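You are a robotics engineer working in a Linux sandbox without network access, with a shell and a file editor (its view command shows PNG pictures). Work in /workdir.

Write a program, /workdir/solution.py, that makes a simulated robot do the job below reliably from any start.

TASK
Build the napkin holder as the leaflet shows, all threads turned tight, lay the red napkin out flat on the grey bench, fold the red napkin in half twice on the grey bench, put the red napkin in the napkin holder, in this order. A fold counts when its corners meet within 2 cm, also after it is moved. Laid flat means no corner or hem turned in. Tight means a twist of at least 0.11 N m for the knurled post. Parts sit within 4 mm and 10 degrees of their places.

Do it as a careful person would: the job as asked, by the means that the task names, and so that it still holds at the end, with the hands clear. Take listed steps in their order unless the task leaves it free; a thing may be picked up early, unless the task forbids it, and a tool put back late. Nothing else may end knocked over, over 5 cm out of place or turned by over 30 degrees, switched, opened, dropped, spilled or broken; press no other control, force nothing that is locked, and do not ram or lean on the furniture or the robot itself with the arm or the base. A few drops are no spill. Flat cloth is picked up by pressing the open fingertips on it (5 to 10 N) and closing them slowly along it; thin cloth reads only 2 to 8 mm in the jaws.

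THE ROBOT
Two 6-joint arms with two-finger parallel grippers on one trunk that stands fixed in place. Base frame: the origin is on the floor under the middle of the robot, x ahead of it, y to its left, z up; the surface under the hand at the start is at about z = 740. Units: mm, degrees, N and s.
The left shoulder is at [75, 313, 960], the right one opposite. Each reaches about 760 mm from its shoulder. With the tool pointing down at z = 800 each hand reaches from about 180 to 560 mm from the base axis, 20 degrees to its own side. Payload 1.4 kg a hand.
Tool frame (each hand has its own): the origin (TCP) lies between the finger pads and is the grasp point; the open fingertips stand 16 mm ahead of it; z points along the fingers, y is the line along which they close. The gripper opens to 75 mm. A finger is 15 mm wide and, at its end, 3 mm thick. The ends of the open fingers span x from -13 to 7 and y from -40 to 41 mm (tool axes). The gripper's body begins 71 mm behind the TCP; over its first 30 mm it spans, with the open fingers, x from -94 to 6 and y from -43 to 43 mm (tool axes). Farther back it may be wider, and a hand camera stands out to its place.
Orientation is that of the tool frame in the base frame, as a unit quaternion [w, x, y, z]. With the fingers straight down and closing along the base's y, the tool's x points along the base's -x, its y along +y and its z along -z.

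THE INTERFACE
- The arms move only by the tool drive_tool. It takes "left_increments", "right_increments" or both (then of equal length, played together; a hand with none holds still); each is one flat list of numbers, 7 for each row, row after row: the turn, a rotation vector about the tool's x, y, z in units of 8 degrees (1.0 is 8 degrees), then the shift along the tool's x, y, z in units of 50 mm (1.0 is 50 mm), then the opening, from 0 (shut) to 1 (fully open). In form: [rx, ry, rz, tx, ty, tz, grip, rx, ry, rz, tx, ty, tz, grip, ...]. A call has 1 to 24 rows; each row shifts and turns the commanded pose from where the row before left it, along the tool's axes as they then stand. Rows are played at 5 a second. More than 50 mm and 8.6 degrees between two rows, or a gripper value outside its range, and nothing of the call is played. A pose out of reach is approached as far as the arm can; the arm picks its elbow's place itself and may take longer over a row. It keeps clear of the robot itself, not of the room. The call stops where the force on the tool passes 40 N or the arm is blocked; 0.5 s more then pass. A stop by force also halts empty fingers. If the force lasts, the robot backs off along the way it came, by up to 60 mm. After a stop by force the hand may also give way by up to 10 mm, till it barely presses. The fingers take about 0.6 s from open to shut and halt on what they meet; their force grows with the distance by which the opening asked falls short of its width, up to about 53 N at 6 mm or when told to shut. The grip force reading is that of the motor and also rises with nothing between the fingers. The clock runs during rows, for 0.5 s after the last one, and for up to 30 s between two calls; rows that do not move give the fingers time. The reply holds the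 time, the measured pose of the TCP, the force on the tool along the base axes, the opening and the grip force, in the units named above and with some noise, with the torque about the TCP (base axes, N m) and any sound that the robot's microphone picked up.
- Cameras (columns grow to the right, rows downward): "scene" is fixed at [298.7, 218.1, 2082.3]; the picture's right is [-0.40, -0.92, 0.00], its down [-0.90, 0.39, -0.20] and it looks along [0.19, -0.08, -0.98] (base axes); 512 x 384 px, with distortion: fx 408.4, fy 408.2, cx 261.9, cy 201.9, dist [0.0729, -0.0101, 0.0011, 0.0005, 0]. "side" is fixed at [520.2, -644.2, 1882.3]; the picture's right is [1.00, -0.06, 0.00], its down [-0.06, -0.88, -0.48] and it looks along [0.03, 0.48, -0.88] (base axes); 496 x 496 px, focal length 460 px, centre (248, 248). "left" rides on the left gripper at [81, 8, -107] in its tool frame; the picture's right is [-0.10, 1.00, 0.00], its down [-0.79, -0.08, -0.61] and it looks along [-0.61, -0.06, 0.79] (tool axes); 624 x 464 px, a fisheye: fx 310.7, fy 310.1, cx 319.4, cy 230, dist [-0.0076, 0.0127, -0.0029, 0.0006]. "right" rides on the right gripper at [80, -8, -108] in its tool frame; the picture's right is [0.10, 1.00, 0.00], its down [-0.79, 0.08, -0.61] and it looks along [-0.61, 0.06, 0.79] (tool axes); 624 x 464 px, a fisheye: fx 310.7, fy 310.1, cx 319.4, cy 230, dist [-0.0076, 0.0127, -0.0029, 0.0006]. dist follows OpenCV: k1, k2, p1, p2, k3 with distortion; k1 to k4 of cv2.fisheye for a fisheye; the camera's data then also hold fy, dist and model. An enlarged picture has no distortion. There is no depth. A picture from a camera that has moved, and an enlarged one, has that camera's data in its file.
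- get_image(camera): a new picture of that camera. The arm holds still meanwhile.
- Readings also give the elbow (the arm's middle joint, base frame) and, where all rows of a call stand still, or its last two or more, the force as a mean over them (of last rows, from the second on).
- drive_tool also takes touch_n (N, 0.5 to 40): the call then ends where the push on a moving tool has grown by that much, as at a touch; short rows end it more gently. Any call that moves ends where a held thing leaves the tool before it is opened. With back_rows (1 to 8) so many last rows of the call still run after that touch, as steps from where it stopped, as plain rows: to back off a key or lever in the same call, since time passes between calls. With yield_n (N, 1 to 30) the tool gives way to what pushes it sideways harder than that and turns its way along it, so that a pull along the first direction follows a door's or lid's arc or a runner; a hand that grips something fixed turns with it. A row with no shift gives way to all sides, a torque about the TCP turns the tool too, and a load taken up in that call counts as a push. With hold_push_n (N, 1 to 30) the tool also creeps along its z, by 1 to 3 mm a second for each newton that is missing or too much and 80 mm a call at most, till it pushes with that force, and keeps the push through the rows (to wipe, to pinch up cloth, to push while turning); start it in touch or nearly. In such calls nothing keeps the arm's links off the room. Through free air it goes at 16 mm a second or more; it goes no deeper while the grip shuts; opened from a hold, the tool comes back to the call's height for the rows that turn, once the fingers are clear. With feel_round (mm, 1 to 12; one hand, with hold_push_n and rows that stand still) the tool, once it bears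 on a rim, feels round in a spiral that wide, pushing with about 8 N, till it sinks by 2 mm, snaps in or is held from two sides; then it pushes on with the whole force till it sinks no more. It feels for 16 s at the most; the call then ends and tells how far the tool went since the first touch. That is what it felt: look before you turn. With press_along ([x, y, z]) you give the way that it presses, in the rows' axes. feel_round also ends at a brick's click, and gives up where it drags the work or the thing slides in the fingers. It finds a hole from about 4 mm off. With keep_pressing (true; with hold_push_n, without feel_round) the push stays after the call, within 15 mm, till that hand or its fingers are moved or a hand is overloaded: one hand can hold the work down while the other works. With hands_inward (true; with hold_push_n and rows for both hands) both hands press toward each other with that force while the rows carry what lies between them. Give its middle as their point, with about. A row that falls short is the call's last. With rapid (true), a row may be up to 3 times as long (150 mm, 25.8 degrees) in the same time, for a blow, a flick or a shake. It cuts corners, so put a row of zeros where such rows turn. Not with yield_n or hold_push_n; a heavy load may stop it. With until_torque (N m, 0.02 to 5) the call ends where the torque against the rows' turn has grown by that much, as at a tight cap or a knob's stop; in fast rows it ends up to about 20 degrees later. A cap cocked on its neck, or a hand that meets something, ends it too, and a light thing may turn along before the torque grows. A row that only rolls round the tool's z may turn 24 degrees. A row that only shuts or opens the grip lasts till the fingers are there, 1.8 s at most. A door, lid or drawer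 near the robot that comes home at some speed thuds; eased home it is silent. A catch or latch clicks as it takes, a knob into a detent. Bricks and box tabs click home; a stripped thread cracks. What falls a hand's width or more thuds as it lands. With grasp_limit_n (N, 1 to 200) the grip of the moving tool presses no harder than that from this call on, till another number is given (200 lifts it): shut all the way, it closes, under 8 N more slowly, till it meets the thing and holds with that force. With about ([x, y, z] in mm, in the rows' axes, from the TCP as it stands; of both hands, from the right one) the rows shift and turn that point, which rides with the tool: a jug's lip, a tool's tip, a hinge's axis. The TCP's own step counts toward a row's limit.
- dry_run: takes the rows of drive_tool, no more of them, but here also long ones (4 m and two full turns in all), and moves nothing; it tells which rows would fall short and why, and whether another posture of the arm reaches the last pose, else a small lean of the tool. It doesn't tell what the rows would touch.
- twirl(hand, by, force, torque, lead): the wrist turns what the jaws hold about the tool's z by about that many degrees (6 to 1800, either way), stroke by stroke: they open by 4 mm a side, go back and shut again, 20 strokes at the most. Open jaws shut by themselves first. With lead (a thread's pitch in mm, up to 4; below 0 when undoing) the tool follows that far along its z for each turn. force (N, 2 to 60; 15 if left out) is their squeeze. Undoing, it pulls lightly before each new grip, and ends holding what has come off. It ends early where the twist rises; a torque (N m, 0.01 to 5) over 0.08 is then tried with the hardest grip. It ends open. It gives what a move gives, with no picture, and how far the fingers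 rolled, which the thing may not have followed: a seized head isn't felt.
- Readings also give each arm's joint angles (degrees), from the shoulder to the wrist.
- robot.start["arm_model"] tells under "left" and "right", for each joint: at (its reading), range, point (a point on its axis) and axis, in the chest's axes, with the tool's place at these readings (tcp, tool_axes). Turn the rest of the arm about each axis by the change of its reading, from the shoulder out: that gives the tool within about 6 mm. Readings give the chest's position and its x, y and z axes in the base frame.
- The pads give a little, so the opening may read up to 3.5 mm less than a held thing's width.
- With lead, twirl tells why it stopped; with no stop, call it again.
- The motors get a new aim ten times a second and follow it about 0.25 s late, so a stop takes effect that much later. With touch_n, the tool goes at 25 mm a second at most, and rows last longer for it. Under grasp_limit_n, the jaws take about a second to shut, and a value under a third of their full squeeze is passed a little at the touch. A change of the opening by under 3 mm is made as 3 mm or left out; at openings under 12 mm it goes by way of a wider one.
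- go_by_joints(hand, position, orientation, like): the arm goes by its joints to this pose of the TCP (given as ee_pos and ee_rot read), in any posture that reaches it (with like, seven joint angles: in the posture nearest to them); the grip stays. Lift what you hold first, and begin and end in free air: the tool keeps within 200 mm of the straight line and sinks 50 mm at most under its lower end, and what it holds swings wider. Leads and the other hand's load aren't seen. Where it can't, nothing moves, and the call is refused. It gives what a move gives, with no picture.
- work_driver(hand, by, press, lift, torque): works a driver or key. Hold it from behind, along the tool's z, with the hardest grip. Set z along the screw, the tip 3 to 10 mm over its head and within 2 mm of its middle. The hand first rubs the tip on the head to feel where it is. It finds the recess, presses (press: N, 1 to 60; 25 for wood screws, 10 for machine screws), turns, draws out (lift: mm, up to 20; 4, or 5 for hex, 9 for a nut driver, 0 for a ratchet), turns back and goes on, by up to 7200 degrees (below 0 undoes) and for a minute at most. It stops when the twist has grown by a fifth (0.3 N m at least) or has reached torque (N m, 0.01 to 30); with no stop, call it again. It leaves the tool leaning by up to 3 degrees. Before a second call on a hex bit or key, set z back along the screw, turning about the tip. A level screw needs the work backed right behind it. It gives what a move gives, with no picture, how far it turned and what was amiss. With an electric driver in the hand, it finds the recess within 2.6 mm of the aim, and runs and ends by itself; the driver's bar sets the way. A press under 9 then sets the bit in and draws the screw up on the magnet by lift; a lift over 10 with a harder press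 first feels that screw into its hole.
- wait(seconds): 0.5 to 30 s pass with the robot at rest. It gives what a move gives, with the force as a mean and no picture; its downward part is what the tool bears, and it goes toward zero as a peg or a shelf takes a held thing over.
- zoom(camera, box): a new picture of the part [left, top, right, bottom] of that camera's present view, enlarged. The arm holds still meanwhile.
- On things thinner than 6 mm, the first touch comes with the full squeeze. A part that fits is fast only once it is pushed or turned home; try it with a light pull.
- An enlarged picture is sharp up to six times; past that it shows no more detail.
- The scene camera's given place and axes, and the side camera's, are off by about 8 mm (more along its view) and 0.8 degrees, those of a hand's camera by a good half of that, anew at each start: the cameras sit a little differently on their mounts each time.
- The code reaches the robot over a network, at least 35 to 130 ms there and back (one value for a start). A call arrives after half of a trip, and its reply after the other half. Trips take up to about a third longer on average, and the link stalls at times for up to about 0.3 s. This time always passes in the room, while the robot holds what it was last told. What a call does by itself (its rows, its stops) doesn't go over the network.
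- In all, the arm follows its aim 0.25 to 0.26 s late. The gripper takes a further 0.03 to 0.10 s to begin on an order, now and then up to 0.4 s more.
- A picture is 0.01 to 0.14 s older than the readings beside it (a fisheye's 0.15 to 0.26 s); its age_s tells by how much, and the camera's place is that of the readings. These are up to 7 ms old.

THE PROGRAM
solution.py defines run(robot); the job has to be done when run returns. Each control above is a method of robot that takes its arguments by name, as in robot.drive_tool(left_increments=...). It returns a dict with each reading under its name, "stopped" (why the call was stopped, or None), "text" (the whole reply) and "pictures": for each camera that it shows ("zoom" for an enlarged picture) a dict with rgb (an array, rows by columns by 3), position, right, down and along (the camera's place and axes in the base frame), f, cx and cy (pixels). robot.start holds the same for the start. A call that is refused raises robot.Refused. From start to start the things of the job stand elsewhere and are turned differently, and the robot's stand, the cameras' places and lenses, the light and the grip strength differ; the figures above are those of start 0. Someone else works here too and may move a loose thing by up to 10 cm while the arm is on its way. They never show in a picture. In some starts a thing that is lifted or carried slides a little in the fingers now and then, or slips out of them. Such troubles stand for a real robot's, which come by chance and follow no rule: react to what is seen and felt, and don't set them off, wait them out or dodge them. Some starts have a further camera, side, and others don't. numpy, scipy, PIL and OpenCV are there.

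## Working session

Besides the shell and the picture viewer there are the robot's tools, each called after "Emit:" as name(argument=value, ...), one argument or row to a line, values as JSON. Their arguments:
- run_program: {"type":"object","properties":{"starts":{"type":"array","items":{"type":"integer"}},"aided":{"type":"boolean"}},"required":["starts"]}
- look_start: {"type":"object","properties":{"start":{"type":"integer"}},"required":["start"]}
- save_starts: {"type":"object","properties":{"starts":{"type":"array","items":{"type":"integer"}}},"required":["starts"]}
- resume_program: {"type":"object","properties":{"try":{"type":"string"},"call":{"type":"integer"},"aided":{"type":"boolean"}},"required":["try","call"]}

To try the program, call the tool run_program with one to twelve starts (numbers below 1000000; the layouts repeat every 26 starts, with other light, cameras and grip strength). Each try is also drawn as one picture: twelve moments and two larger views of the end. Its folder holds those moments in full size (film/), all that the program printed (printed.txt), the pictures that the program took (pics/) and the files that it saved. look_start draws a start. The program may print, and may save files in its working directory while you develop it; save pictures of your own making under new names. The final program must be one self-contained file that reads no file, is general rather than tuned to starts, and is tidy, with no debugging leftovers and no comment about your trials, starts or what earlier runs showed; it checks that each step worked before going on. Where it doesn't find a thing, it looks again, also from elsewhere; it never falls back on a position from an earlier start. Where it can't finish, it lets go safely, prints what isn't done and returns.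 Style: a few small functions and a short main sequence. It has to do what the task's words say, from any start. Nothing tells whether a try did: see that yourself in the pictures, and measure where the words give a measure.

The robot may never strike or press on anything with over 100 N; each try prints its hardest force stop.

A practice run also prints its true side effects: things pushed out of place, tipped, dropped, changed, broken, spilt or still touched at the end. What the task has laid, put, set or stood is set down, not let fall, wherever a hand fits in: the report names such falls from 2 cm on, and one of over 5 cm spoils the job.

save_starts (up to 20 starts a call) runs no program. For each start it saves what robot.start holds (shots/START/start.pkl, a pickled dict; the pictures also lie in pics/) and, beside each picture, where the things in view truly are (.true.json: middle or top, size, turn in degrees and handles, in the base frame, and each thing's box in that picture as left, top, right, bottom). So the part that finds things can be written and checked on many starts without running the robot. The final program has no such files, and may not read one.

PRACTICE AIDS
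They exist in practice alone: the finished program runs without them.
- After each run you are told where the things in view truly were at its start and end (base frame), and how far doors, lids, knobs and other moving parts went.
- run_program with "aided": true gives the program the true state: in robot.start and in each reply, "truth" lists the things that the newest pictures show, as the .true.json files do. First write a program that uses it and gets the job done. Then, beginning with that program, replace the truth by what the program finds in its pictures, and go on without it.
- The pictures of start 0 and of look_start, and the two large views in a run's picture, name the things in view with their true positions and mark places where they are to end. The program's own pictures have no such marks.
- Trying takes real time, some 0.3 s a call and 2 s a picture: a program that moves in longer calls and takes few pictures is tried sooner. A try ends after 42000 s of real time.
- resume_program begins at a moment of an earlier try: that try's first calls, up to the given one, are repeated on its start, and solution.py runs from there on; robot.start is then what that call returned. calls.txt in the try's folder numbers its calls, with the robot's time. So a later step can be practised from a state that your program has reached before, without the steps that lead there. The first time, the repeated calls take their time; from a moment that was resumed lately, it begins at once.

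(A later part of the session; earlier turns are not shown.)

```bash
cd /workdir && cat src/d_survey.py src/g_cloth.py src/h_handling.py src/i_drape.py
```

```text
# ---------------------------------------------------------------- finding the bench and boards, and calibrating

WIDE_SEARCH, NEAR_SEARCH, FINE_SEARCH = (50, 35, 25, 18, 12, 8, 5, 3, 2), (16, 11, 8, 5, 3, 2), (6, 4, 3, 2)


class Plan:
    """A picture redrawn as seen from straight above, for one height."""

    def __init__(self, view, z, low, high, cell):
        self.low, self.cell = np.array(low[:2], float), cell
        self.points = np.dstack(np.meshgrid(np.arange(low[0], high[0], cell), np.arange(low[1], high[1], cell), [z], indexing="ij"))
        pixels = view.project(self.points)
        self.seen = view.inside(pixels)
        self.rgb = sample(view.rgb, pixels)
        self.logs = np.log(cv2.GaussianBlur(self.rgb.astype(np.float32), (0, 0), 0.8) + 20)

    def cells(self, points):
        return (np.asarray(points)[..., :2] - self.low) / self.cell

    def place(self, cells):
        return self.low + np.asarray(cells) * self.cell


def best_rectangle(plan, score, half, band, yaws):
    """The flat pose of the rectangle that has the highest scores just inside and the lowest just outside."""
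    span = int((norm(half) + band) / plan.cell) + 1
    grid = np.dstack(np.mgrid[-span:span + 1, -span:span + 1]) * plan.cell
    best = (-np.inf, None)
    for yaw in yaws:
        over = (np.abs(grid @ turn(Z, yaw)[:2, :2]) - half).max(-1)
        kernel = np.float32(-np.sign(over) * (np.abs(over) < band))
        match = cv2.filter2D(np.float32(score * plan.seen), -1, kernel, borderType=cv2.BORDER_CONSTANT)
        cell = np.unravel_index(match.argmax(), match.shape)
        if match[cell] > best[0]:
            best = (match[cell], flat_pose(*plan.place(cell), yaw))
    return best[1]


def within(points, centre, half):
    return (np.abs(carry(inv(centre), points)[..., :2]) < half).all(-1)


def find_bench(view):
    """The bench is a cooler grey than the walls and the floor."""
    plan = Plan(view, BENCH_Z, (-300, -1400), (1400, 1000), 10.0)
    light, warmth = plan.logs.mean(-1), plan.logs[..., 0] - plan.logs[..., 2]
    plain = plan.seen & (light > np.median(light[plan.seen]) - 0.45) & (np.abs(warmth - np.median(warmth[plan.seen])) < 0.2)
    around = ndimage.uniform_filter(warmth * plain, 21) / np.maximum(ndimage.uniform_filter(1.0 * plain, 21), 1e-3)
    return best_rectangle(plan, np.clip(around - warmth, -0.03, 0.03) * plain, BENCH_SIZE / 2, 50, range(-60, 61, 3))


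def bench_colours(plan, bench):
    """Redness, yellowness and lightness, relative to the bench's grey."""
    logs = plan.logs - np.median(plan.logs[plan.seen & within(plan.points, bench, BENCH_SIZE / 2)], axis=0)
    return logs[..., 0] - logs[..., 1], logs[..., 1] - logs[..., 2], logs.mean(-1)


def own_hand(view, camera):
    """The looking hand, as a screen that hides things."""
    return [(camera[:1], gripper(view.width))] if view.hand else []


def oriented(view, guess, turns, mark, look, before):
    """Of the turns of a board that look alike, the one nearest to how it stood, or with its mark where the picture has it."""
    options = [guess @ turn(Z, a) for a in turns]
    if before is not None:
        return min(options, key=lambda option: apart(option, before)[1])
    scores = [np.sort(sample(tone(view, look), view.project(carry(t, mark))[None])[0])[-len(mark) // 3:].mean() for t in options]
    return options[int(np.argmax(scores))]


SLOT_MARK = box(np.linspace(-30, 30, 7), (SLOT_Y - 3, SLOT_Y, SLOT_Y + 3), (SLOT_TOP - 2,))
STAND_MARK = box(np.linspace(-30, 30, 7), (-132, -128, -124), (25, 35, 45))


def sight_boards(room):
    """For the holder and the parts board, how well the scene camera shows it, and its pose."""
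    view = room.rig.overview()
    plan = Plan(view, BENCH_Z + 8, (-200, -1100), (1000, 900), 5.0)
    red, yellow, _ = bench_colours(plan, room.bench)
    wood = (yellow > 0.2) & (red > 0.05) & (red < 1.3 * yellow) & within(plan.points, room.bench, BENCH_SIZE / 2)
    holder = best_rectangle(plan, wood, np.full(2, HOLDER_HALF), 40, range(0, 90, 2))
    board = best_rectangle(plan, wood & ~within(plan.points, holder, HOLDER_HALF + 20), BOARD_HALF, 40, range(0, 180, 2))
    found = []
    for guess, shape, *marks in ((holder, HOLDER, (0, 90, 180, 270), SLOT_MARK, "dark", room.holder),
                                 (board, BOARD, (0, 180), STAND_MARK, "teal", room.board)):
        near = room.rig.zoom(view, carry(guess, shape[0].points * 1.2))
        place = Unknown(oriented(near, guess, *marks), (8, 8, 0), (0, 0, 3))
        camera = Unknown(near.pose, (0, 0, 15), 0)
        sight = Sight(near, [camera], [place], shape)
        found.append((fit([sight], [place, camera], WIDE_SEARCH[3:]), place.value))
        trace(sight, f"{found[-1][0]:.2f}")
    return found


def find_boards(room):
    """The poses of the holder and the parts board; the arms are moved where they hide them."""
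    found = []
    for inward in (False, True):
        for hand in room.rig.hands:
            travel(room, hand, shift(240, 130 * hand.side, 990) @ turn(Z, -25 * hand.side) @ DOWN if inward else park_pose(room, hand))
        found.append(sight_boards(room))
        shares, places = zip(*(max(options, key=lambda option: option[0]) for options in zip(*found)))
        if min(shares) > 0.85:
            break
    return places


def calibrate_mount(hand, views):
    """Find how the camera sits on the hand from the fingers' outlines."""
    mount = Unknown(hand.mount, 4.0, 0.3)
    if fit([Sight(v, [mount], [], gripper(v.width, "dark")) for v in views], [mount], WIDE_SEARCH[1:]) < 0.5:
        raise Failed(f"the {hand.name} camera does not show the fingers")
    hand.mount = mount.value


class Calibration:
    """Joint offsets of both arms, the scene camera's pose and the boards' places, from sightings of the boards."""

    def __init__(self, room):
        self.room, self.sightings = room, []
        self.guesses = (room.holder, room.board, room.rig.scene_pose)
        self.x = np.zeros(30)
        self.spread = np.r_[[0.7, 0.9, 0.9, 4, 3, 3, 18, 14, 8] * 2, [25, 25, 3] * 2, [6, 6, 9, 0.6, 0.6, 0.6]]

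    def add(self, view, name, reaches=WIDE_SEARCH):
        hand, shape = view.hand, {"holder": HOLDER, "board": BOARD}[name]
        camera = Unknown(view.tool if hand else view.pose, 15 if hand else 25, 4 if hand else 1.5)
        chain = [camera, hand.mount] if hand else [camera]
        sight = Sight(view, chain, [getattr(self.room, name)], shape, own_hand(view, chain))
        share = fit([sight], [camera], reaches)
        trace(sight, f"{name} {share:.2f}")
        if share < (0.8 if hand else 0.6):
            return False
        slop = np.diag(np.square([0.8] * 3 + [0.15] * 3 if hand else [0.3] * 3 + [0.02] * 3))
        self.sightings.append((hand, hand and inverse(hand.side, hand.read), name, inv(getattr(self.room, name)) @ camera.value,
                               np.linalg.inv(np.linalg.cholesky(camera.covariance + slop))))
        self.solve()
        return True

    def add_scene(self):
        rig = self.room.rig
        for name in ("holder", "board"):
            self.add(rig.zoom(rig.overview(), carry(getattr(self.room, name), box((-170, 170), (-170, 170), (0,)))), name, WIDE_SEARCH[2:])

    def unpack(self, x):
        x = x * self.spread
        arms = {hand: (x[9 * i:9 * i + 6], x[9 * i + 6:9 * i + 9]) for i, hand in enumerate(self.room.rig.hands)}
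        boards = {name: self.guesses[i] @ flat_pose(*x[18 + 3 * i:21 + 3 * i], z=0) for i, name in enumerate(("holder", "board"))}
        return arms, boards, self.guesses[2] @ twist(x[24:])

    def errors(self, x):
        arms, boards, scene = self.unpack(x)
        out = [x]
        for hand, joints, name, seen, weight in self.sightings:
            camera = moved(forward(hand.side, joints + arms[hand][0]), arms[hand][1]) if hand else scene
            error = weight @ untwist(inv(boards[name] @ seen) @ camera)
            out.append(error / (1 + error @ error / 25) ** 0.25)
        return np.concatenate(out)

    def solve(self):
        self.x = least_squares(self.errors, self.x, method="lm", xtol=1e-3, ftol=1e-3).x
        arms, boards, self.room.rig.scene_pose = self.unpack(self.x)
        self.room.holder, self.room.board = boards["holder"], boards["board"]
        for hand, (offsets, base) in arms.items():
            hand.offsets, hand.base = offsets, base


def varied_lookouts(room, hand, point, distances, count):
    """Poses that see the point from above, with joint angles as unlike each other as can be."""
    tools = lookouts(room, hand, point, distances, 880)
    steep = -gaze_of(hand, tools, point)[:, 2] if len(tools) else np.zeros(0)
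    tools = tools[steep > min(0.75, steep.max(initial=0) - 0.1)]
    joints, chosen = hand.joints(tools) * [2, 1, 1, 1, 1, 0.5], []
    gaps = np.full(len(tools), np.inf)
    while len(chosen) < min(count, len(tools)):
        chosen.append(int(gaps.argmax()) if chosen else int(norm(joints - joints.mean(0)).argmin()))
        gaps = np.minimum(gaps, norm(joints - joints[chosen[-1]]))
    return tools[sorted(chosen, key=lambda i: joints[i, 5])]


def survey(room):
    """Find the bench, the holder and the parts board, and calibrate arms and cameras on them."""
    rig = room.rig
    room.bench = find_bench(View(rig.robot.start["pictures"]["scene"]))
    room.holder, room.board = find_boards(room)
    calibration = Calibration(room)
    for hand, own, far in ((rig.right, "holder", "board"), (rig.left, "board", "holder")):
        views = [look_at(room, hand, at(getattr(room, own)), 380, lowest=900)]
        for opening in (40, JAW_SPAN):
            hand.jaws(opening)
            views.append(hand.picture())
        calibrate_mount(hand, views)
        good = 0
        for name, distances, count in ((own, (300, 400), 6), (far, (450, 560), 2)):
            for tool in varied_lookouts(room, hand, at(getattr(room, name)), distances, count):
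                with contextlib.suppress(Failed):
                    travel(room, hand, tool)
                good += calibration.add(hand.picture(), name, WIDE_SEARCH if good < 3 else NEAR_SEARCH)
        if good < 3:
            raise Failed(f"the {hand.name} camera does not show the boards")
        park(room, hand)
    calibration.add_scene()


# ---------------------------------------------------------------- seeing the napkin

CLOTH_Z = BENCH_Z + 2


class Cloth:
    """The napkin's outline on the bench, as seen in one picture."""

    def __init__(self, room, view, z=CLOTH_Z, cell=1.0):
        corners = view.on_level(box((0, view.size[0] - 1), (0, view.size[1] - 1), (0,))[:, :2], z)
        self.plan = plan = Plan(view, z, np.maximum(corners.min(0)[:2], (0, -900)), np.minimum(corners.max(0)[:2], (1000, 600)), cell)
        logs = plan.logs - room.grey
        self.red = red = (logs[..., 0] - logs[..., 1]) * plan.seen
        yellow = logs[..., 1] - logs[..., 2]
        strong = np.uint8((red > 0.4) & (red > 1.8 * yellow))
        strong = cv2.morphologyEx(strong, cv2.MORPH_OPEN, disc(1.5 / cell))
        mask = cv2.morphologyEx(strong, cv2.MORPH_CLOSE, disc(14 / cell))
        mask |= cv2.dilate(mask, disc(5 / cell)) & cv2.morphologyEx(np.uint8((red > 0.1) & (red > yellow)), cv2.MORPH_OPEN, disc(2 / cell)) & (logs.mean(-1) > -0.1) & (red < 0.3)
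        contours = cv2.findContours(mask, cv2.RETR_EXTERNAL, cv2.CHAIN_APPROX_NONE)[0]
        if not contours:
            raise Failed("the napkin is not in sight")
        contour = max(contours, key=cv2.contourArea)
        self.mask = cv2.drawContours(np.zeros_like(mask), [contour], 0, 1, -1)
        self.depth = cv2.distanceTransform(self.mask, cv2.DIST_L2, 5) * cell
        self.area = self.mask.sum() * cell ** 2
        line = plan.place(contour[:, 0, ::-1])
        gone = np.r_[0, np.cumsum(norm(np.diff(ndimage.gaussian_filter1d(line, 2, axis=0, mode="wrap"), axis=0)))]
        self.outline = np.stack([np.interp(np.arange(0, gone[-1]), gone, c) for c in line.T], -1)
        self.centre = plan.place(np.argwhere(self.mask).mean(0))

    def read(self, image, points):
        cells = self.plan.cells(points)[..., ::-1]
        return sample(np.float32(image), cells.reshape(-1, 1, 2)).reshape(cells.shape[:-1])

    def tips(self, arm=26):
        """The outline's outward kinks: (place, direction inward, angle)."""
        ahead, behind = (unit(np.roll(self.outline, s, 0) - self.outline) for s in (-arm, arm))
        angle = np.degrees(np.arccos(np.clip((ahead * behind).sum(1), -1, 1)))
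        inward = unit(ahead + behind)
        angle[self.read(self.mask, self.outline + 8 * inward) < 0.5] = 180
        found = []
        for i in np.flatnonzero((angle == ndimage.minimum_filter1d(angle, arm, mode="wrap")) & (angle < 150)):
            sides = [np.take(self.outline, i + s * np.arange(5, arm + 4), 0, mode="wrap") for s in (1, -1)]
            ways = [unit(side[-8:].mean(0) - side[:8].mean(0)) for side in sides]
            meet = np.linalg.lstsq(np.c_[ways[0], -ways[1]], sides[1].mean(0) - sides[0].mean(0), rcond=None)[0]
            place = sides[0].mean(0) + meet[0] * ways[0]
            if norm(place - self.outline[i]) < 7:
                found.append((place, unit(ways[0] + ways[1]), np.degrees(np.arccos(ways[0] @ ways[1]))))
            else:
                found.append((self.outline[i], inward[i], angle[i]))
        return found


# ---------------------------------------------------------------- handling the napkin

FINGER_END = 16.0
ARM_STIFFNESS = 0.55  # N per mm


def leaning(hand, point, pitch, wrist):
    """The tool pose at a point, leaning outward by `pitch`, with the last two joints at `wrist`."""
    local = turn(Y, -pitch) @ turn(X, hand.side * (wrist[0] + hand.offsets[4] - 90)) @ turn(Z, hand.side * (wrist[1] + hand.offsets[5])) @ DOWN
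    reach, offset = point - hand.base - shoulder(hand.side), local[:3, :3] @ WRIST_IN_TOOL
    return pose(point, turn(Z, heading(reach) + np.degrees(np.arcsin(np.clip(offset[1] / norm(reach[:2]), -1, 1)))) @ local)


def pitch_of(hand, tool):
    q = hand.joints(tool) + hand.offsets
    return 180 - q[1:4].sum()


def upright(hand, point, wrist=None, pitch=0.0, slack=4.0):
    """The reachable tool pose at a point whose outward lean is nearest to `pitch`."""
    wrist = hand.joints(hand.aim)[4:] if wrist is None else wrist
    pitches = sorted(np.arange(-60, 140, 2.5), key=lambda p: abs(p - pitch))
    tools = np.array([leaning(hand, point, p, wrist) for p in pitches])
    room = hand.slack(tools)
    return tools[np.argmax(room >= min(slack, room.max()))]


def pinch_poses(hand, point, across):
    """Reachable tool poses that set both fingertips on a point of the bench, the most upright first."""
    tools = np.array([shift(point[0], point[1], CLOTH_Z) @ turn(Z, heading(across) + yaw) @ turn(Y, lean) @ DOWN @ shift(z=-FINGER_END)
                      for lean in (0, -10, 10, -20, 20, -30, 30, -40, 40) for yaw in (-90, 90)])
    return tools[hand.slack(tools) > 3]


def pinch(room, hand, tool, opening=30.0, press=7.0, steps=5):
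    """Press the open fingertips on the cloth and close them."""
    travel(room, hand, moved(tool, 45 * Z), opening)
    hand.go(moved(tool, 6 * Z), 20)
    hand.settle(moved(tool, 6 * Z), 2.0, 2)
    hand.nudge(-8 * Z, 8)
    aim = hand.aim
    widths = [opening] * 3 + list(np.linspace(opening, 0, steps + 1)[1:]) + [0] * 3
    room.rig.drive({hand: [(aim @ shift(0.05 * (i % 2)), w) for i, w in enumerate(widths)]}, hold_push_n=press)
    hand.command = hand.read @ shift(z=press / ARM_STIFFNESS)


def resync(*hands):
    for hand in hands:
        hand.command = hand.read.copy()


def sweep(rig, stops, step=30.0, **options):
    """Move hands together through poses, given as equally long lists."""
    paths = {hand: [] for hand in stops}
    last = {hand: hand.aim for hand in stops}
    for goals in zip(*stops.values()):
        count = max(len(hand.line(goal, step, last[hand])) for hand, goal in zip(stops, goals))
        for hand, goal in zip(stops, goals):
            paths[hand] += [(blend(last[hand], goal, (i + 1) / count), hand.opening) for i in range(count)]
            last[hand] = goal
    return rig.drive(paths, **options)


def tow(rig, ways, wrists=None, pitch=0.0, step=30.0):
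    """Carry pinched cloth along polygons, one for each hand; on the first leg the hands turn to `wrists` and `pitch`."""
    stops = {hand: np.r_[[at(hand.aim)], way] for hand, way in ways.items()}
    gone = np.r_[0, np.cumsum(np.max([norm(np.diff(way, axis=0)) for way in stops.values()], 0) + 1e-3)]
    marks = np.concatenate([np.linspace(a, b, int((b - a) / step) + 2)[1:] for a, b in zip(gone, gone[1:])])
    for hand, way in stops.items():
        points = np.stack([np.interp(marks, gone, c) for c in way.T], -1)
        first = np.r_[hand.joints(hand.aim)[4:], pitch_of(hand, hand.aim)]
        last = np.r_[wrists[hand] if wrists else first[:2], first[2] if pitch is None else pitch]
        angles = first + np.minimum(marks / gone[1], 1)[:, None] * (last - first)
        stops[hand] = [upright(hand, p, a[:2], a[2]) for p, a in zip(points, angles)]
    return sweep(rig, stops, step + 5)


def let_go(room, *hands, opening=30.0):
    room.rig.drive({hand: [(hand.aim, opening)] * 2 + [(p, opening) for p in hand.line(upright(hand, at(hand.aim) + 70 * Z, pitch=pitch_of(hand, hand.aim)), 25)] for hand in hands})


NAPKIN = 360.0


def pinch_places(cloth, tip, opening):
    """(middle, closing direction) of the pinch nearest to a tip that has both fingertips on the cloth."""
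    place, inward = tip[:2]
    across = np.array([-inward[1], inward[0]])
    spots = place + np.array([a * inward + b * across for a in range(6, 70, 2) for b in range(-20, 21, 2)])
    depth = np.minimum(*(cloth.read(cloth.depth, spots + s * opening / 2 * across) for s in (1, -1)))
    cost = norm(spots - place) + 1000 * (depth < 5)
    return spots[cost.argmin()], across


def stretch(rig, most, lag=11.0):
    """Move the hands apart till the cloth between them is taut; returns their distance."""
    way = unit((at(rig.left.aim) - at(rig.right.aim)) * [1, 1, 0])

    def spans():
        return [(at(a) - at(b)) @ way for a, b in ((rig.left.aim, rig.right.aim), (rig.left.pose, rig.right.pose))]

    def widen(by):
        sweep(rig, {hand: [moved(hand.aim, hand.side * by / 2 * way)] for hand in rig.hands}, 10)

    widen(8)
    rest_lag = np.subtract(*spans())
    while spans()[0] < most:
        widen(min(24, most + 1 - spans()[0]))
        print('      stretch', np.round(spans(), 1), rig.left.force @ way, rig.right.force @ way, rig.left.width, rig.right.width)
        if np.subtract(*spans()) - rest_lag > lag:
            widen(spans()[1] - spans()[0])
            break
    return spans()[1]


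SIDEWAYS = attitudes((45, 60, 75, 90, 105), 15)


def snatch_poses(room, hand, point, run_up=70.0):
    """Reachable, free tool poses that come at a point in the air from the side."""
    tools = SIDEWAYS.copy()
    tools[:, :3, 3] = point
    tools = tools[(hand.slack(tools) > 4) & (hand.slack(tools @ shift(z=-run_up)) > 3)]
    return tools[np.minimum(room.clearance(hand, tools, JAW_SPAN), room.clearance(hand, tools @ shift(z=-run_up), JAW_SPAN)) > 5]


# ---------------------------------------------------------------- carrying the napkin by a ridge
# A ridge's pose lies on the bench under its middle, with y along the ridge and x toward the cloth that trails.

FINGERTIPS = np.array([0.0, 0.0, FINGER_END])
LEANS = np.arange(0, 101, 2.5)


def within_reach(hand, tools, most=14.0, slack=5.0):
    """The tool poses, leaning outward about the fingertips as far as the reach needs, by `most` from one to the next."""
    tools = np.asarray(tools)
    tips = tools[:, :3, 3] + tools[:, :3, :3] @ FINGERTIPS
    axes = unit(np.cross((tips - shoulder(hand.side)) * [1, 1, 0], Z))

    def leant(leans):
        turns = Rotation.from_rotvec((axes * leans[..., None]).reshape(-1, 3), degrees=True).as_matrix()
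        out = np.tile(tools, (len(leans), 1, 1, 1))
        out[..., :3, :3] = turns.reshape(len(leans), -1, 3, 3) @ tools[:, :3, :3]
        out[..., :3, 3] = tips - out[..., :3, :3] @ FINGERTIPS
        return out

    room = hand.slack(leant(LEANS[:, None]))
    need = LEANS[np.argmax(room >= np.minimum(slack, room.max(0)), 0)]
    order = np.arange(len(need))
    return leant((need - most * np.abs(order[:, None] - order)).max(1)[None])[0]


def ridge_grips(place):
    """Tool poses in a ridge's frame that pinch it at a place along it."""
    return [shift(y=place) @ turn(X, lean) @ turn(Z, yaw) @ DOWN @ pose(-FINGERTIPS)
            for lean in (0, 10, -10, 20, -20, 30, -30) for yaw in (90, -90)]


def drape_stops(start, end, depth):
    """Ridge poses that lift cloth to hang `depth` long and bring it over its place, and those that then pull it out."""
    hang = end @ shift(depth + 20)
    lift = [start @ shift(z=0.5 * depth)] + [blend(start, hang, share) @ shift(z=depth + 25) @ turn(Y, -15 * share) for share in (0, 0.33, 0.67, 1)]
    pull = [end @ shift(x * depth + 5, 0, z * depth) @ turn(Y, -lead)
            for x, z, lead in ((1.08, 0.92, 15), (0.6, 0.81, 18), (0.23, 0.47, 22), (0.07, 0.21, 26), (-0.02, 0.06, 30))]
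    return lift, pull


def plan_drape(room, start, end, span, depth):
    """For each hand the pinch and the poses that follow, chosen for reach and room; and the margin that is left."""
    lift, pull = drape_stops(start, end, depth)
    best = (-np.inf, None)
    for ends in ((1, -1), (-1, 1)):
        ways = []
        for hand, sign in zip(room.rig.hands, ends):
            ways.append([])
            for grip in ridge_grips(sign * span / 2):
                pinch = start @ shift(z=CLOTH_Z - BENCH_Z) @ grip
                if hand.slack(pinch) > 3:
                    tools = np.r_[[pinch], within_reach(hand, [stop @ grip for stop in lift + pull])]
                    margin = min(hand.slack(tools).min(), room.clearance(hand, tools + 8 * (shift(z=1) - np.eye(4)), 40, other=False).min() - 2)
                    ways[-1].append((margin, tools))
        for (a, left), (b, right) in itertools.product(*ways):
            if min(a, b) > max(best[0], -10):
                margin = min(a, b, hands_apart(room.rig, left, right).min() - 10)
                if margin > best[0] + 0.3:
                    best = (margin, dict(zip(room.rig.hands, (left, right))))
    return best


def hands_apart(rig, lefts, rights, width=40.0):
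    """The gap between the two arms, for pairs of tool poses."""
    gaps = []
    for tools in zip(lefts, rights):
        a, b = (arm_balls(hand, tool, width) for hand, tool in zip(rig.hands, tools))
        a, b = a[a[:, 3] > 7], b[b[:, 3] > 7]
        gaps.append((norm(a[:, None, :3] - b[:, :3]) - a[:, 3:] - b[:, 3]).min())
    return np.array(gaps)
```

```bash
cd /workdir && cat dev/devtail.py tests/common.py tests/fling1.py tests/fold3.py tests/asm1.py dev/util.py
```

```text
import pickle as _pk, time as _tm
np.set_printoptions(precision=1, suppress=True, linewidth=170)
class _Log:
    """dev wrapper: records every call"""
    def __init__(s, robot):
        s._r = robot; s.start = robot.start; s.Refused = robot.Refused; s.n = 0; s.last = robot.start; s.truth = robot.start.get('truth', [])
        s.f = open('calls.pkl', 'wb'); _pk.dump(('start', {}, robot.start), s.f); s.t0 = _tm.time()
    def __getattr__(s, name):
        def call(**k):
            r = getattr(s._r, name)(**k); s.n += 1; s.last = r
            if 'truth' in r: s.truth = r['truth']
            _pk.dump((name, k, r), s.f); s.f.flush()
            if r.get('stopped'): print('   [%d stopped] %s' % (s.n, r['stopped'][:150]))
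            for key in r:
                if 'sound' in key or 'heard' in key: print('   [%d %s] %s' % (s.n, key, r[key]))
            return r
        return call
def things(rig, name):
    return [t for t in rig.robot.truth if t['name'] == name]
class _P(_pk.Pickler):
    def persistent_id(s, o):
        if isinstance(o, _Log): return 'robot'
        if isinstance(o, type) and globals().get(o.__name__) is o: return 'G:' + o.__name__
    def reducer_override(s, o):
        if globals().get(type(o).__name__) is type(o) and not isinstance(o, _Log):
            d = dict(o.__dict__)
            if isinstance(o, View): d['tones'] = {}
            return (object.__new__, (type(o),), d)
        return NotImplemented
def checkpoint(room, name, extra=None):
    n = room.rig.robot.n
    with open(f'ck_{n}.pkl', 'wb') as f: _P(f).dump((room, extra, n))
    print(f'[checkpoint {name}: call {n}]')
def restore(robot, run, n):
    class U(_pk.Unpickler):
        def persistent_load(s, i): return robot if i == 'robot' else globals()[i[2:]]
    room, extra, robot.n = U(open(f'/workdir/runs/{run}/ck_{n}.pkl', 'rb')).load()
    return room, extra
def keep(view, name):
    cv2.imwrite(name + '.png', view.rgb[..., ::-1])
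    d = {k: v for k, v in view.__dict__.items() if k not in ('tones', 'hand')}; d['hand'] = view.hand.name if view.hand else None
    _pk.dump(d, open(name + '.pk', 'wb'))
import os as _os
def start_no(): return int(_os.getcwd().split('start')[-1].split('_')[0])
def surveyed(robot):
    """dev: survey with cache per start number"""
    path = f'/workdir/cache/{start_no()}.pkl'
    room = Room(robot); rig = room.rig
    if _os.path.exists(path):
        d = _pk.load(open(path, 'rb'))
        room.bench, room.holder, room.board, rig.scene_pose = d['room']
        for h in rig.hands: h.offsets, h.base, h.mount = d[h.name]
        for h in rig.hands: h.follow(h.arc(rest_pose(h)) + [rest_pose(h)])
    else:
        survey(room)
        _pk.dump({'room': (room.bench, room.holder, room.board, rig.scene_pose), **{h.name: (h.offsets, h.base, h.mount) for h in rig.hands}}, open(path, 'wb'))
    robot.get_image(camera='scene')
    t = [t for t in robot.truth if t['name'] == 'napkin holder' and 'centre' in t]
    b = [t for t in robot.truth if t['name'] == 'rail board']
    room.off = np.zeros(3)
    if t: room.off[:2] = (at(room.holder) - t[0]['centre'])[:2] if not b else ((at(room.holder) - t[0]['centre'] + at(room.board) - b[0]['centre']) / 2)[:2]
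    return room
def true_corners(room):
    room.rig.robot.get_image(camera='scene')
    n = things(room.rig, 'red napkin')[0]
    return np.array(n['own_corners']) + room.off, n['lies_open']
def see(room, name=None, low=(180, -330), high=(760, 400)):
    rig = room.rig; v = rig.overview()
    if not hasattr(room, 'grey'):
        P = Plan(v, 740, (0, -900), (1000, 600), 10.0); room.grey = np.median(P.logs[P.seen & within(P.points, room.bench, BENCH_SIZE / 2)], 0)
    z = rig.zoom(v, box((low[0], high[0]), (low[1], high[1]), (740,)))
    z.truth = [t for t in rig.robot.truth if t['name'] == 'red napkin']; z.grey = room.grey; z.off = room.off
    if name: keep(z, name)
    return Cloth(room, z)
def clock(room, what):
    print(f'{what}: sim {room.rig.reply["time"]:.0f} real {_tm.time() - room.rig.robot.t0:.0f} call {room.rig.robot.n}')
import traceback as _tb, builtins as _bi
_logf = open('log.txt', 'w')
def print(*a, **k):
    _bi.print(*a, file=_logf, flush=True)
def say(*a):
    print(*a); _bi.print(*a)
def guard(f):
    def run(robot):
        try: f(_Log(robot))
        except Exception as e:
            print(_tb.format_exc()); say('EXC', repr(e)[:150], [f'{x.name}:{x.lineno}' for x in _tb.extract_tb(e.__traceback__)[-4:]])
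    return run
def lane(room):
    h = carry(room.holder, HOLDER[0].points)[:, 1].max(); b = carry(room.board, BOARD[0].points)[:, 1].min()
    return carry(room.bench, (-BENCH_SIZE[0] / 2, 0, 0))[0], (h + b) / 2
_tn = [0]
def trace(sights, name):
    sights = sights if isinstance(sights, list) else [sights]
    for v in {id(s.view): s.view for s in sights}.values():
        im = v.rgb.copy()
        for s in sights:
            if s.view is not v: continue
            for u in v.pixels(s.contour(4.0)[0]): cv2.circle(im, tuple(int(a * 16) for a in u), 14, (255, 0, 255), -1, cv2.LINE_AA, 4)
            if len(s.rays):
                for u, o in zip(v.pixels(s.rays), np.abs(s.misses()) < 2.5 * s.noise): cv2.circle(im, tuple(int(a * 16) for a in u), 14, (0, 255, 0) if o else (255, 0, 0), -1, cv2.LINE_AA, 4)
        cv2.putText(im, f'{_tn[0]} {name}', (4, v.size[1] - 8), 0, 0.7, (255, 255, 0), 2)
        cv2.imwrite(f't{_tn[0]:03d}.jpg', im[..., ::-1]); print(f'   t{_tn[0]} {name}'); _tn[0] += 1
def truth_of(room, part):
    name = {'post': 'knurled post', 'rail': 'wire rail'}.get(part.kind.name, part.kind.name)
    c = [t for t in things(room.rig, name) if 'centre' in t]
    if not c: return 'no truth'
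    t = min(c, key=lambda t: norm(t['centre'] - part.middle))
    return f"err {part.middle - t['centre'] - getattr(room, 'off', 0)} tilt {np.degrees(np.arccos(part.pose[2, 2])):.0f}/{t['tilt']}"
def down(p, yaw, pitch=0.0):
    return pose(p, turn(Y, pitch) @ turn(Z, yaw) @ DOWN)
def report(room, name):
    park(room, *room.rig.hands); see(room, name); tc, o = true_corners(room); say(name, o, tc.round().tolist()); checkpoint(room, name); clock(room, name)
    return tc
def corners(room, what=''):
    tc, o = true_corners(room); say(what, o, tc.round().astype(int).tolist()); return tc
def sidez(room, name, pts):
    v = room.rig.picture('side'); u = np.clip(v.project(pts), 0, 495); a = u.min(0) - 10; b = u.max(0) + 10
    keep(View(room.rig.robot.zoom(camera='side', box=[int(max(a[0], 0)), int(max(a[1], 0)), int(min(b[0], 496)), int(min(b[1], 496))])['pictures']['zoom']), name)
def snapshot(h, name):
    keep(h.rig.zoom(h.picture(), carry(h.pose, box((-25, 25), (-50, 50), (16,)))), name)
def pinches(room, tools, opening, press, watch=None, rock=0.0, step=5.0, lift=True, cycles=1):
    rig = room.rig
    for h, t in tools.items(): travel(room, h, moved(t, 30 * Z), opening)
    sweep(rig, {h: [moved(t, 4 * Z)] for h, t in tools.items()}, 20); rig.settle({h: moved(t, 4 * Z) for h, t in tools.items()}, 1.5, 2)
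    base = {h: moved(h.aim, -6 * Z) for h in tools}
    def aim(h, share=1.0, a=0.0): return h.pushing(rocked(base[h], a), -share * press * Z, TIP)
    rig.drive({h: [(aim(h, s, rock * s), opening) for s in (0, 0.3, 0.6, 1, 1)] for h in tools})
    e1 = {h: untwist(inv(t) @ h.pose) for h, t in tools.items()}; f = {h: h.force for h in tools}
    if watch:
        for h in tools: snapshot(h, watch + h.name[0] + 'a')
    ws = list(np.linspace(opening, 0, int(round(opening / step)) + 1)[1:]); ws = [w for w in ws if w > 11]
    rocks = rock * np.cos(np.linspace(0, np.pi * cycles, len(ws) + 1)[1:])
    rig.drive({h: [(aim(h, 1, a) @ shift(0.6 * (i % 2)), v) for i, (v, a) in enumerate(zip(ws + [0, 0], [*rocks, 0, 0]))] for h in tools})
    for h, t in tools.items():
        if watch: snapshot(h, watch + h.name[0] + 'c')
        say(h.name, at(t)[:2].round(), 'o', opening, 'p', press, 'rock', rock, 'w', h.width); print(f[h], e1[h], untwist(inv(t) @ h.pose))
    ok = [h.width > 0.3 for h in tools]
    if not lift: rig.drive({h: [(aim(h) @ shift(0.6 * (i % 2)), v) for i, v in enumerate(np.linspace(13, opening, 4))] for h in tools})
    sweep(rig, {h: [base[h], moved(base[h], 30 * Z)] for h in tools}, 15)
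    return ok
def hem_tool(h, p, across):
    t = pinch_poses(h, p, across); t = t[t[:, 2, 2] < t[0, 2, 2] + 0.001]
    return t[np.argmax(h.slack(t))]
def yaw_of(t): return heading(-t[:3, 0])
TIP = np.array([0, 0, 16.])
def rocked(t, a): return t @ pose(TIP) @ turn(X, a) @ pose(-TIP)
def gaps(tc): return [round(float(norm(tc[a] - tc[b]))) for a, b in itertools.combinations(range(4), 2)]
def dry(rig, goals, opening=40):
    rows = {}
    for h, g in goals.items():
        s = untwist(inv(h.command) @ h.motors(g)); rows[h.name + '_increments'] = [float(v) for v in [*(s[3:] / 8), *(s[:3] / 50), opening / 75]]
    return rig.robot.dry_run(**rows)['text']
def tip_pose(p, yaw, lean): return shift(p[0], p[1], CLOTH_Z) @ turn(Z, yaw) @ turn(Y, -lean) @ DOWN @ shift(z=-FINGER_END)
def drape(room, plan, name, opening=40):
    rig = room.rig
    if not all(pinches(room, {h: t[0] for h, t in plan.items()}, opening, 12)): return False
    sweep(rig, {h: t[1:6] for h, t in plan.items()}, 40); rig.update(robot_of(rig).wait(seconds=1)); tc = corners(room, 'hang'); sidez(room, name + 'side', np.r_[tc, [at(h.pose) for h in plan]])
    sweep(rig, {h: t[6:7] for h, t in plan.items()})
    r = rig.drive({h: [(p, 0) for p in t[7:10]] for h, t in plan.items()}, rapid=True)
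    sweep(rig, {h: t[10:] for h, t in plan.items()}); corners(room, f'down {r} {[h.width for h in plan]}')
    rig.drive({h: [(h.aim, 14), (h.aim @ shift(z=-15), 22), (h.aim @ shift(z=-40), 22)] for h in plan})
    sweep(rig, {h: [moved(h.aim, 40 * Z)] for h in plan})
    return True
def robot_of(rig): return rig.robot
def tell(plan):
    say([(h.name, at(t[0])[:2].round().tolist(), round(heading(t[0][:3, 0])), [round(float(np.degrees(np.arccos(-p[2, 2])))) for p in t[[0, 5, -1]]], round(float(h.slack(t).min()))) for h, t in plan.items()])
def relink(room):
    for p in room.parts: p.kind = {'post': POST, 'rail': RAIL}.get(p.kind.name, PLATE); p.balls = p.kind.balls
def tp(room, name='knurled post'):
    room.rig.robot.get_image(camera='side'); return [(t['centre'], t['yaw'], t['tilt']) for t in things(room.rig, name) if 'centre' in t and t['centre'][1] < 0]
@guard
def run(robot):
    room, _ = restore(robot, '027_start2', 278); rig = room.rig
    R, L = rig.right, rig.left
    front, yc = lane(room); span = 355; H = 330
    def both(x, z): return {h: leaned(h, down((front + x, yc + h.side * span / 2, BENCH_Z + z), -90 * h.side, -0.12 * z), 8) for h in rig.hands}
    def go(*keys, step=30): return sweep(rig, {h: [both(*k)[h] for k in keys] for h in rig.hands}, step)
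    def fling(name, keys, tail):
        go((200, 260), (keys[0][0] - 60, 390), (keys[0][0], 370), step=45); rig.update(robot.wait(seconds=1.0)); go(keys[0], step=15); rig.update(robot.wait(seconds=0.5)); corners(room, 'hang')
        t0 = rig.reply['time']; r = rig.drive({h: [(p, 0) for p in lean_path(h, [down((front + x, yc + h.side * span / 2, BENCH_Z + z), -90 * h.side, -0.12 * z) for x, z in keys], 14, 8)[1:]] for h in rig.hands}, rapid=True)
        corners(room, f'{name} {r} {rig.reply["time"] - t0:.1f}'); go(*tail); corners(room, f'   {L.width} {R.width}'); see(room, name)
    fling('f1', [(450, 345), (320, 335), (195, 265), (105, 150), (60, 70)], [(40, 60)])
    fling('f2', [(450, 345), (400, 345), (280, 310), (170, 220), (90, 120), (60, 70)], [(40, 60)])
    fling('f3', [(450, 345), (380, 335), (310, 305), (240, 262), (175, 200), (115, 135), (60, 70)], [(40, 60)])
    fling('f4', [(400, 345), (265, 310), (160, 210), (85, 100)], [(40, 60)])
    checkpoint(room, 'down')
    go((30, 45), (42, 25), (52, 18), step=12); snapshot(L, 'l0'); snapshot(R, 'r0')
    rig.drive({h: [(moved(h.aim, -w / 2 * X), w) for w in (13, 26, 40, 55)] for h in rig.hands})
    sweep(rig, {h: [moved(h.aim, 60 * Z)] for h in rig.hands})
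    report(room, 's3')
@guard
def run(robot):
    room, _ = restore(robot, '030_start2', 334); rig = room.rig
    R, L = rig.right, rig.left
    front, yc = lane(room); tc = corners(room)[:, :2]
    e = unit(tc[0] + tc[3] - tc[1] - tc[2]); flat = flat_pose(*tc.mean(0), heading(e) - 90)
    m, plan = plan_drape(room, flat, flat_pose(front + 200, 40, -90) @ shift(-92), 340, 184); say(m); tell(plan)
    if not drape(room, plan, 'f1'): return
    tc = report(room, 'fold1'); say(gaps(tc)); tc = tc[:, :2]
    c = see(room); rect = cv2.minAreaRect(np.float32(c.outline)); say(rect)
    a = rect[2] + (0 if rect[1][0] > rect[1][1] else 90); strip = flat_pose(*rect[0], (a + 90) % 180 - 90)
    m, plan = plan_drape(room, strip, flat_pose(front + 40, 40, 0), min(rect[1]) - 28, 184); say(m); tell(plan)
    if not drape(room, plan, 'f2', 44): return
    tc = report(room, 'fold2'); say(gaps(tc))
@guard
def run(robot):
    room = surveyed(robot); rig = room.rig
    park(room, *rig.hands); find_clutter(room)
    build_holder(room)
    park(room, *rig.hands); checkpoint(room, 'built'); clock(room, 'built'); say('built', rig.robot.n, round(rig.reply['time']))
import json,pickle,sys
sys.path.insert(0,'/workdir/dev')
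from lib import *
from PIL import Image
from mont import mont
np.set_printoptions(precision=2,suppress=True,linewidth=170)
def loadpic(path):
    d=json.load(open(path.replace('.png','.json'))); d['rgb']=np.array(Image.open(path).convert('RGB')); return View(d)
def calls(run):
    f=open(f'/workdir/runs/{run}/calls.pkl','rb'); out=[]
    while True:
        try: out.append(pickle.load(f))
        except EOFError: return out
def save(p,rgb): Image.fromarray(rgb).save(p)
def shot(i): return pickle.load(open(f'/workdir/shots/{i}/start.pkl','rb'))
def truth(i): return json.load(open(f'/workdir/shots/{i}/pics/000_scene.true.json'))['things']
def readpose(r,h):
    w,x,y,z=r[h+'_ee_rot']; return pose(r[h+'_ee_pos'],Rotation.from_quat([x,y,z,w]).as_matrix())
def draw(sights,scale=1,crop=False):
    v=sights[0].view; im=cv2.resize(v.rgb,None,fx=scale,fy=scale,interpolation=cv2.INTER_CUBIC); U=[]
    for s in sights:
        p=s.contour(4.0)[0]; U.append(v.pixels(p))
        for u in v.pixels(p): cv2.circle(im,tuple(int(a*16) for a in (u+.5)*scale-.5),12,(255,0,255),-1,cv2.LINE_AA,4)
        if hasattr(s,'rays'):
            ok=np.abs(s.misses())<2.5*s.noise
            for u,o in zip(v.pixels(s.rays),ok): cv2.circle(im,tuple(int(a*16) for a in (u+.5)*scale-.5),12,(0,255,0) if o else (255,0,0),-1,cv2.LINE_AA,4)
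    if crop and len(np.concatenate(U)):
        U=np.concatenate(U)*scale; a=np.maximum(U.min(0)-25,0).astype(int); b=(U.max(0)+25).astype(int); im=im[a[1]:b[1],a[0]:b[0]]
    return im
def handviews(run):
    """(hand, view, last reading) for each hand picture"""
    out=[];last=None
    for n,a,r in calls(run):
        if 'left_ee_pos' in r: last=r
        if n=='get_image' and a['camera'] in('left','right'): out.append((a['camera'],View(r['pictures'][a['camera']]),last))
    return out
def sildist(solids,T,rays):
    d=[(rays@s.placed(T).outline()[2].T).max(1) for s in solids if s.look]
    return np.min(d,0)
def refine_shape(P,sigma,groups,iters=3):
    """groups: list of (unknowns,[(sight,shapefn)]); joint GN with Schur complement"""
    P0=P.copy();P=P.copy()
    for it in range(iters):
        A=np.diag(1/sigma**2);b=(P-P0)/sigma**2;keep=[];allr=[]
        for us,ss in groups:
            def f(P): return np.concatenate([sildist(fn(P),s.relation(),s.rays)*s.view.focal[0]/s.noise for s,fn in ss])
            r=f(P);allr.append(r);w=1/(1+(r/2)**2)**2
            Jp=np.array([(f(P+0.02*e)-r)/0.02 for e in np.eye(len(P))]);Ju=[]
            for u in us:
                for k in range(6):
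                    u.step[k]+=.005;Ju.append((f(P)-r)/.005);u.step[k]-=.005
            Ju=np.array(Ju);st=np.concatenate([u.step for u in us])
            C=np.linalg.inv((Ju*w)@Ju.T+np.eye(len(st)));B=(Jp*w)@Ju.T;g=(Ju*w)@r+st
            A+=(Jp*w)@Jp.T-B@C@B.T;b+=(Jp*w)@r-B@C@g;keep.append((us,C,B,g))
        dP=-np.linalg.solve(A,b);P+=dP
        for us,C,B,g in keep:
            for u,d in zip(us,(-C@(g+B.T@dP)).reshape(-1,6)): u.step+=d
        print('med',np.median(np.abs(np.concatenate(allr))),P)
    return P
def kept(run,name):
    v=object.__new__(View); v.__dict__=pickle.load(open(f'/workdir/runs/{run}/{name}.pk','rb')); v.tones={}; return v
def loadck(run,n):
    import lib
    class U(pickle.Unpickler):
        def persistent_load(s,i): return None if i=='robot' else getattr(lib,i[2:])
    return U(open(f'/workdir/runs/{run}/ck_{n}.pkl','rb')).load()[:2]
def drawcloth(c,extra=(),scale=1.0,pad=40):
    im=c.plan.rgb.copy(); P=lambda p: tuple(int(round(v)) for v in c.plan.cells(p)[::-1])
    for p in c.outline[::3]: im[P(p)[::-1]]=(255,255,0)
    for t in c.tips():
        p,d,a=t[:3]; cv2.line(im,P(p),P(p+20*d),(0,0,255),1); cv2.putText(im,'%d'%a,P(p-18*d),0,.4,(0,0,0),1)
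    for i,p in enumerate(extra): cv2.circle(im,P(p),4,(0,255,0),1); cv2.putText(im,str(i),P(p),0,.45,(0,255,255),1)
    u=c.plan.cells(c.outline); a=np.maximum(u.min(0)-pad,0).astype(int); b=(u.max(0)+pad).astype(int)
    return cv2.resize(im[a[0]:b[0],a[1]:b[1]],None,fx=scale,fy=scale,interpolation=cv2.INTER_CUBIC)
def ck(run,n):
    room=loadck(run,n)[0]
    for p in room.parts: p.kind={'post':POST,'rail':RAIL}.get(p.kind.name,PLATE)
    return room
```

```bash
cd /workdir && cat dev/snaps.py dev/railt.py && python3 dev/snaps.py 055 2>&1 | cut -c1-200 | head -70
```

```text
import sys,re,glob
for f in sorted(glob.glob(f'/workdir/runs/{sys.argv[1]}_start*/log.txt')):
    L=open(f).read().split('\n'); g=None; sw=[]; pushes=[]; press=[]
    for l in L:
        if 'meeting' in l: g=l.split()[-1]; sw=[]
        if 'pick right' in l: g='R'+l.split()[3]
        if ' swung ' in l: sw.append(l.split()[2])
        if 'push rail' in l: pushes.append(l)
        if '   press' in l: press.append(l)
        if ('does not snap' in l or 'heard] snap' in l or 'rail does not go' in l) and pushes:
            t=lambda p:p.split('tilt')[-1].strip(); h=lambda p:p.split('err')[0].split()[-1]
            last=re.findall(r'-?[\d.]+',press[-1]) if press else []
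            print(f.split('start')[1][:2],'g',g,'sw',sw[-2:],'n',len(pushes),'h',h(pushes[0]),h(pushes[-1]),'tilt',t(pushes[0]),t(pushes[-1]),'press',last and (last[0],last[1],last[2],last[3],last[9]),'OK' if 'heard' in l else 'NO'); pushes=[];press=[];sw=[]
from util import *
c=calls(sys.argv[1]); a,b=int(sys.argv[2]),int(sys.argv[3]); name=sys.argv[4] if len(sys.argv)>4 else 'wire rail'
last=[r for _,_,r in c[:a] if "right_ee_pos" in r][-1]
for i in range(a,b):
    k,arg,r=c[i]
    t=[t for t in r.get('truth',[]) if t['name']==name and 'centre' in t]
    if 'right_ee_pos' in r: last=r
    t=sorted(t,key=lambda t:norm(np.array(t['centre'])-last['right_ee_pos']))[:1]
    T=readpose(last,'right')
    print(i,k[:5],{k[0]:len(v)//7 for k,v in arg.items() if 'incr' in k},at(T).round(),T[:3,2].round(2),last['left_grip_width'],last['right_grip_width'],np.round(last['right_wrist_force']),[(x['centre'],x['yaw'],x['tilt']) for x in t])
11 g 4 sw ['0', '0'] n 3 h 12.9 -1.4 tilt 1/1 0/1 press ('8', '0.5', '3.1', '-2.2', '5.3') OK
11 g 56 sw ['0', '0'] n 1 h 1.1 1.1 tilt 0/3 0/3 press ('14', '2.2', '4.2', '-5.', '11.') OK
14 g 60 sw ['0', '0'] n 1 h 2.3 2.3 tilt 0/1 0/1 press [] OK
14 g 4 sw ['0', '0'] n 6 h 10.9 -1.2 tilt 0/0 0/2 press ('38', '9.', '-5.8', '-10.6', '34.') NO
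14 g 4 sw ['0', '0'] n 11 h 10.8 -2.1 tilt 0/5 0/7 press ('26', '28.6', '-5.2', '-38.3', '14.') NO
14 g 4 sw ['0', '0'] n 1 h -5.8 -5.8 tilt 1/65 1/65 press ('8', '8.2', '-3.1', '-24.9', '0.') NO
14 g 5 sw ['0', '0'] n 5 h 14.9 1.4 tilt 1/1 1/1 press [] OK
15 g 60 sw ['0', '0'] n 1 h 0.6 0.6 tilt 0/2 0/2 press ('8', '-2.4', '1.1', '-2.3', '8.6') OK
15 g 8 sw ['0', '0'] n 1 h 1.2 1.2 tilt 0/3 0/3 press ('20', '-45.2', '17.4', '-29.5', '3.8') NO
15 g 8 sw ['0', '0'] n 1 h -3.5 -3.5 tilt 2/66 2/66 press ('8', '-13.5', '11.9', '-17.1', '-0.4') NO
15 g 8 sw ['0', '0'] n 1 h -4.0 -4.0 tilt 2/63 2/63 press ('8', '-14.', '12.1', '-17.3', '-1.3') NO
15 g 6 sw ['0', '0'] n 1 h -0.7 -0.7 tilt 1/78 1/78 press ('8', '16.2', '-8.7', '-12.6', '-0.1') NO
15 g 16 sw ['0', '0'] n 1 h -0.2 -0.2 tilt 1/1 1/1 press [] OK
19 g 63 sw ['0', '-15'] n 1 h -1.9 -1.9 tilt 1/15 1/15 press ('26', '-3.9', '-11.6', '-39.1', '-0.8') NO
19 g 60 sw ['0', '-15'] n 1 h -0.5 -0.5 tilt 0/18 0/18 press ('20', '-13.2', '12.', '-40.2', '9.5') NO
19 g 60 sw ['0', '0'] n 1 h -2.8 -2.8 tilt 1/68 1/68 press ('8', '-15.', '4.9', '-27.7', '-0.2') NO
19 g 1 sw ['0', '0'] n 5 h 0.4 0.3 tilt 0/2 1/13 press ('14', '21.3', '-0.4', '-12.2', '-0.9') NO
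19 g 0 sw ['0', '0'] n 1 h -0.1 -0.1 tilt 1/3 1/3 press ('8', '1.3', '2.9', '-0.9', '5.1') OK
21 g 1 sw ['0', '0'] n 3 h 12.3 -0.2 tilt 0/3 1/3 press [] OK
21 g 8 sw ['0', '0'] n 2 h 13.9 1.8 tilt 1/3 1/4 press ('44', '11.1', '5.8', '-9.3', '37.2') NO
21 g 8 sw ['0', '0'] n 2 h 13.8 0.5 tilt 1/6 1/7 press ('44', '41.2', '56.7', '-51.8', '9.9') NO
21 g 8 sw ['0', '0'] n 1 h -1.2 -1.2 tilt 2/71 2/71 press ('8', '11.9', '11.', '-12.', '-2.2') NO
21 g 6 sw ['0', '0'] n 3 h 15.0 6.8 tilt 0/0 0/5 press ('38', '0.3', '1.3', '-3.5', '35.9') NO
21 g 6 sw ['0', '0'] n 1 h -6.2 -6.2 tilt 5/3 5/3 press ('26', '-1.6', '-9.2', '-15.2', '13.6') NO
21 g 0 sw ['0', '0'] n 1 h 0.1 0.1 tilt 1/3 1/3 press ('38', '-59.', '-11.', '-31.4', '1.2') NO
21 g 0 sw ['0', '0'] n 5 h 15.3 -0.5 tilt 0/1 1/1 press ('38', '-13.9', '-1.6', '-7.1', '33.2') NO
21 g 0 sw ['0', '0'] n 3 h 17.2 1.5 tilt 1/0 0/4 press ('8', '3.3', '5.2', '0.6', '6.7') OK
23 g 8 sw ['0', '0'] n 1 h -1.2 -1.2 tilt 1/1 1/1 press ('8', '0.2', '2.9', '-2.9', '4.8') OK
23 g 57 sw ['0', '-15'] n 1 h -5.4 -5.4 tilt 1/14 1/14 press ('14', '-21.9', '-1.3', '-39.8', '1.5') NO
23 g 1 sw ['0', '0'] n 5 h 11.8 0.2 tilt 1/1 1/2 press [] OK
25 g 56 sw ['0', '0'] n 3 h 12.6 -0.6 tilt 1/0 1/1 press ('8', '-0.2', '-1.2', '-2.3', '7.') OK
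25 g 56 sw ['0', '0'] n 1 h -1.5 -1.5 tilt 0/2 0/2 press ('14', '-1.1', '-1.8', '-4.', '12.6') OK
7/ g 8 sw ['0', '0'] n 3 h 9.4 -0.1 tilt 1/1 1/2 press [] OK
7/ g 8 sw ['0', '0'] n 1 h 3.2 3.2 tilt 2/1 2/1 press ('20', '28.5', '15.8', '-16.6', '1.2') NO
7/ g R3 sw ['0', '0'] n 1 h 1.3 1.3 tilt 1/5 1/5 press ('56', '-11.4', '-4.8', '-5.3', '28.7') NO
7/ g 29 sw ['0', '-15'] n 1 h -0.1 -0.1 tilt 1/17 1/17 press ('14', '15.2', '4.2', '-10.', '0.7') NO
7/ g 29 sw ['0', '0'] n 1 h 0.1 0.1 tilt 1/29 1/29 press ('14', '24.7', '9.1', '-11.4', '2.1') NO
7/ g 29 sw ['0', '0'] n 1 h 0.6 0.6 tilt 0/43 0/43 press ('20', '-21.3', '-12.1', '-14.3', '-0.5') NO
7/ g 0 sw ['0', '0'] n 1 h 0.9 0.9 tilt 1/2 1/2 press [] OK
8/ g 30 sw ['0', '0'] n 1 h 2.5 2.5 tilt 0/1 0/1 press ('8', '0.1', '-0.4', '-0.2', '7.2') OK
```

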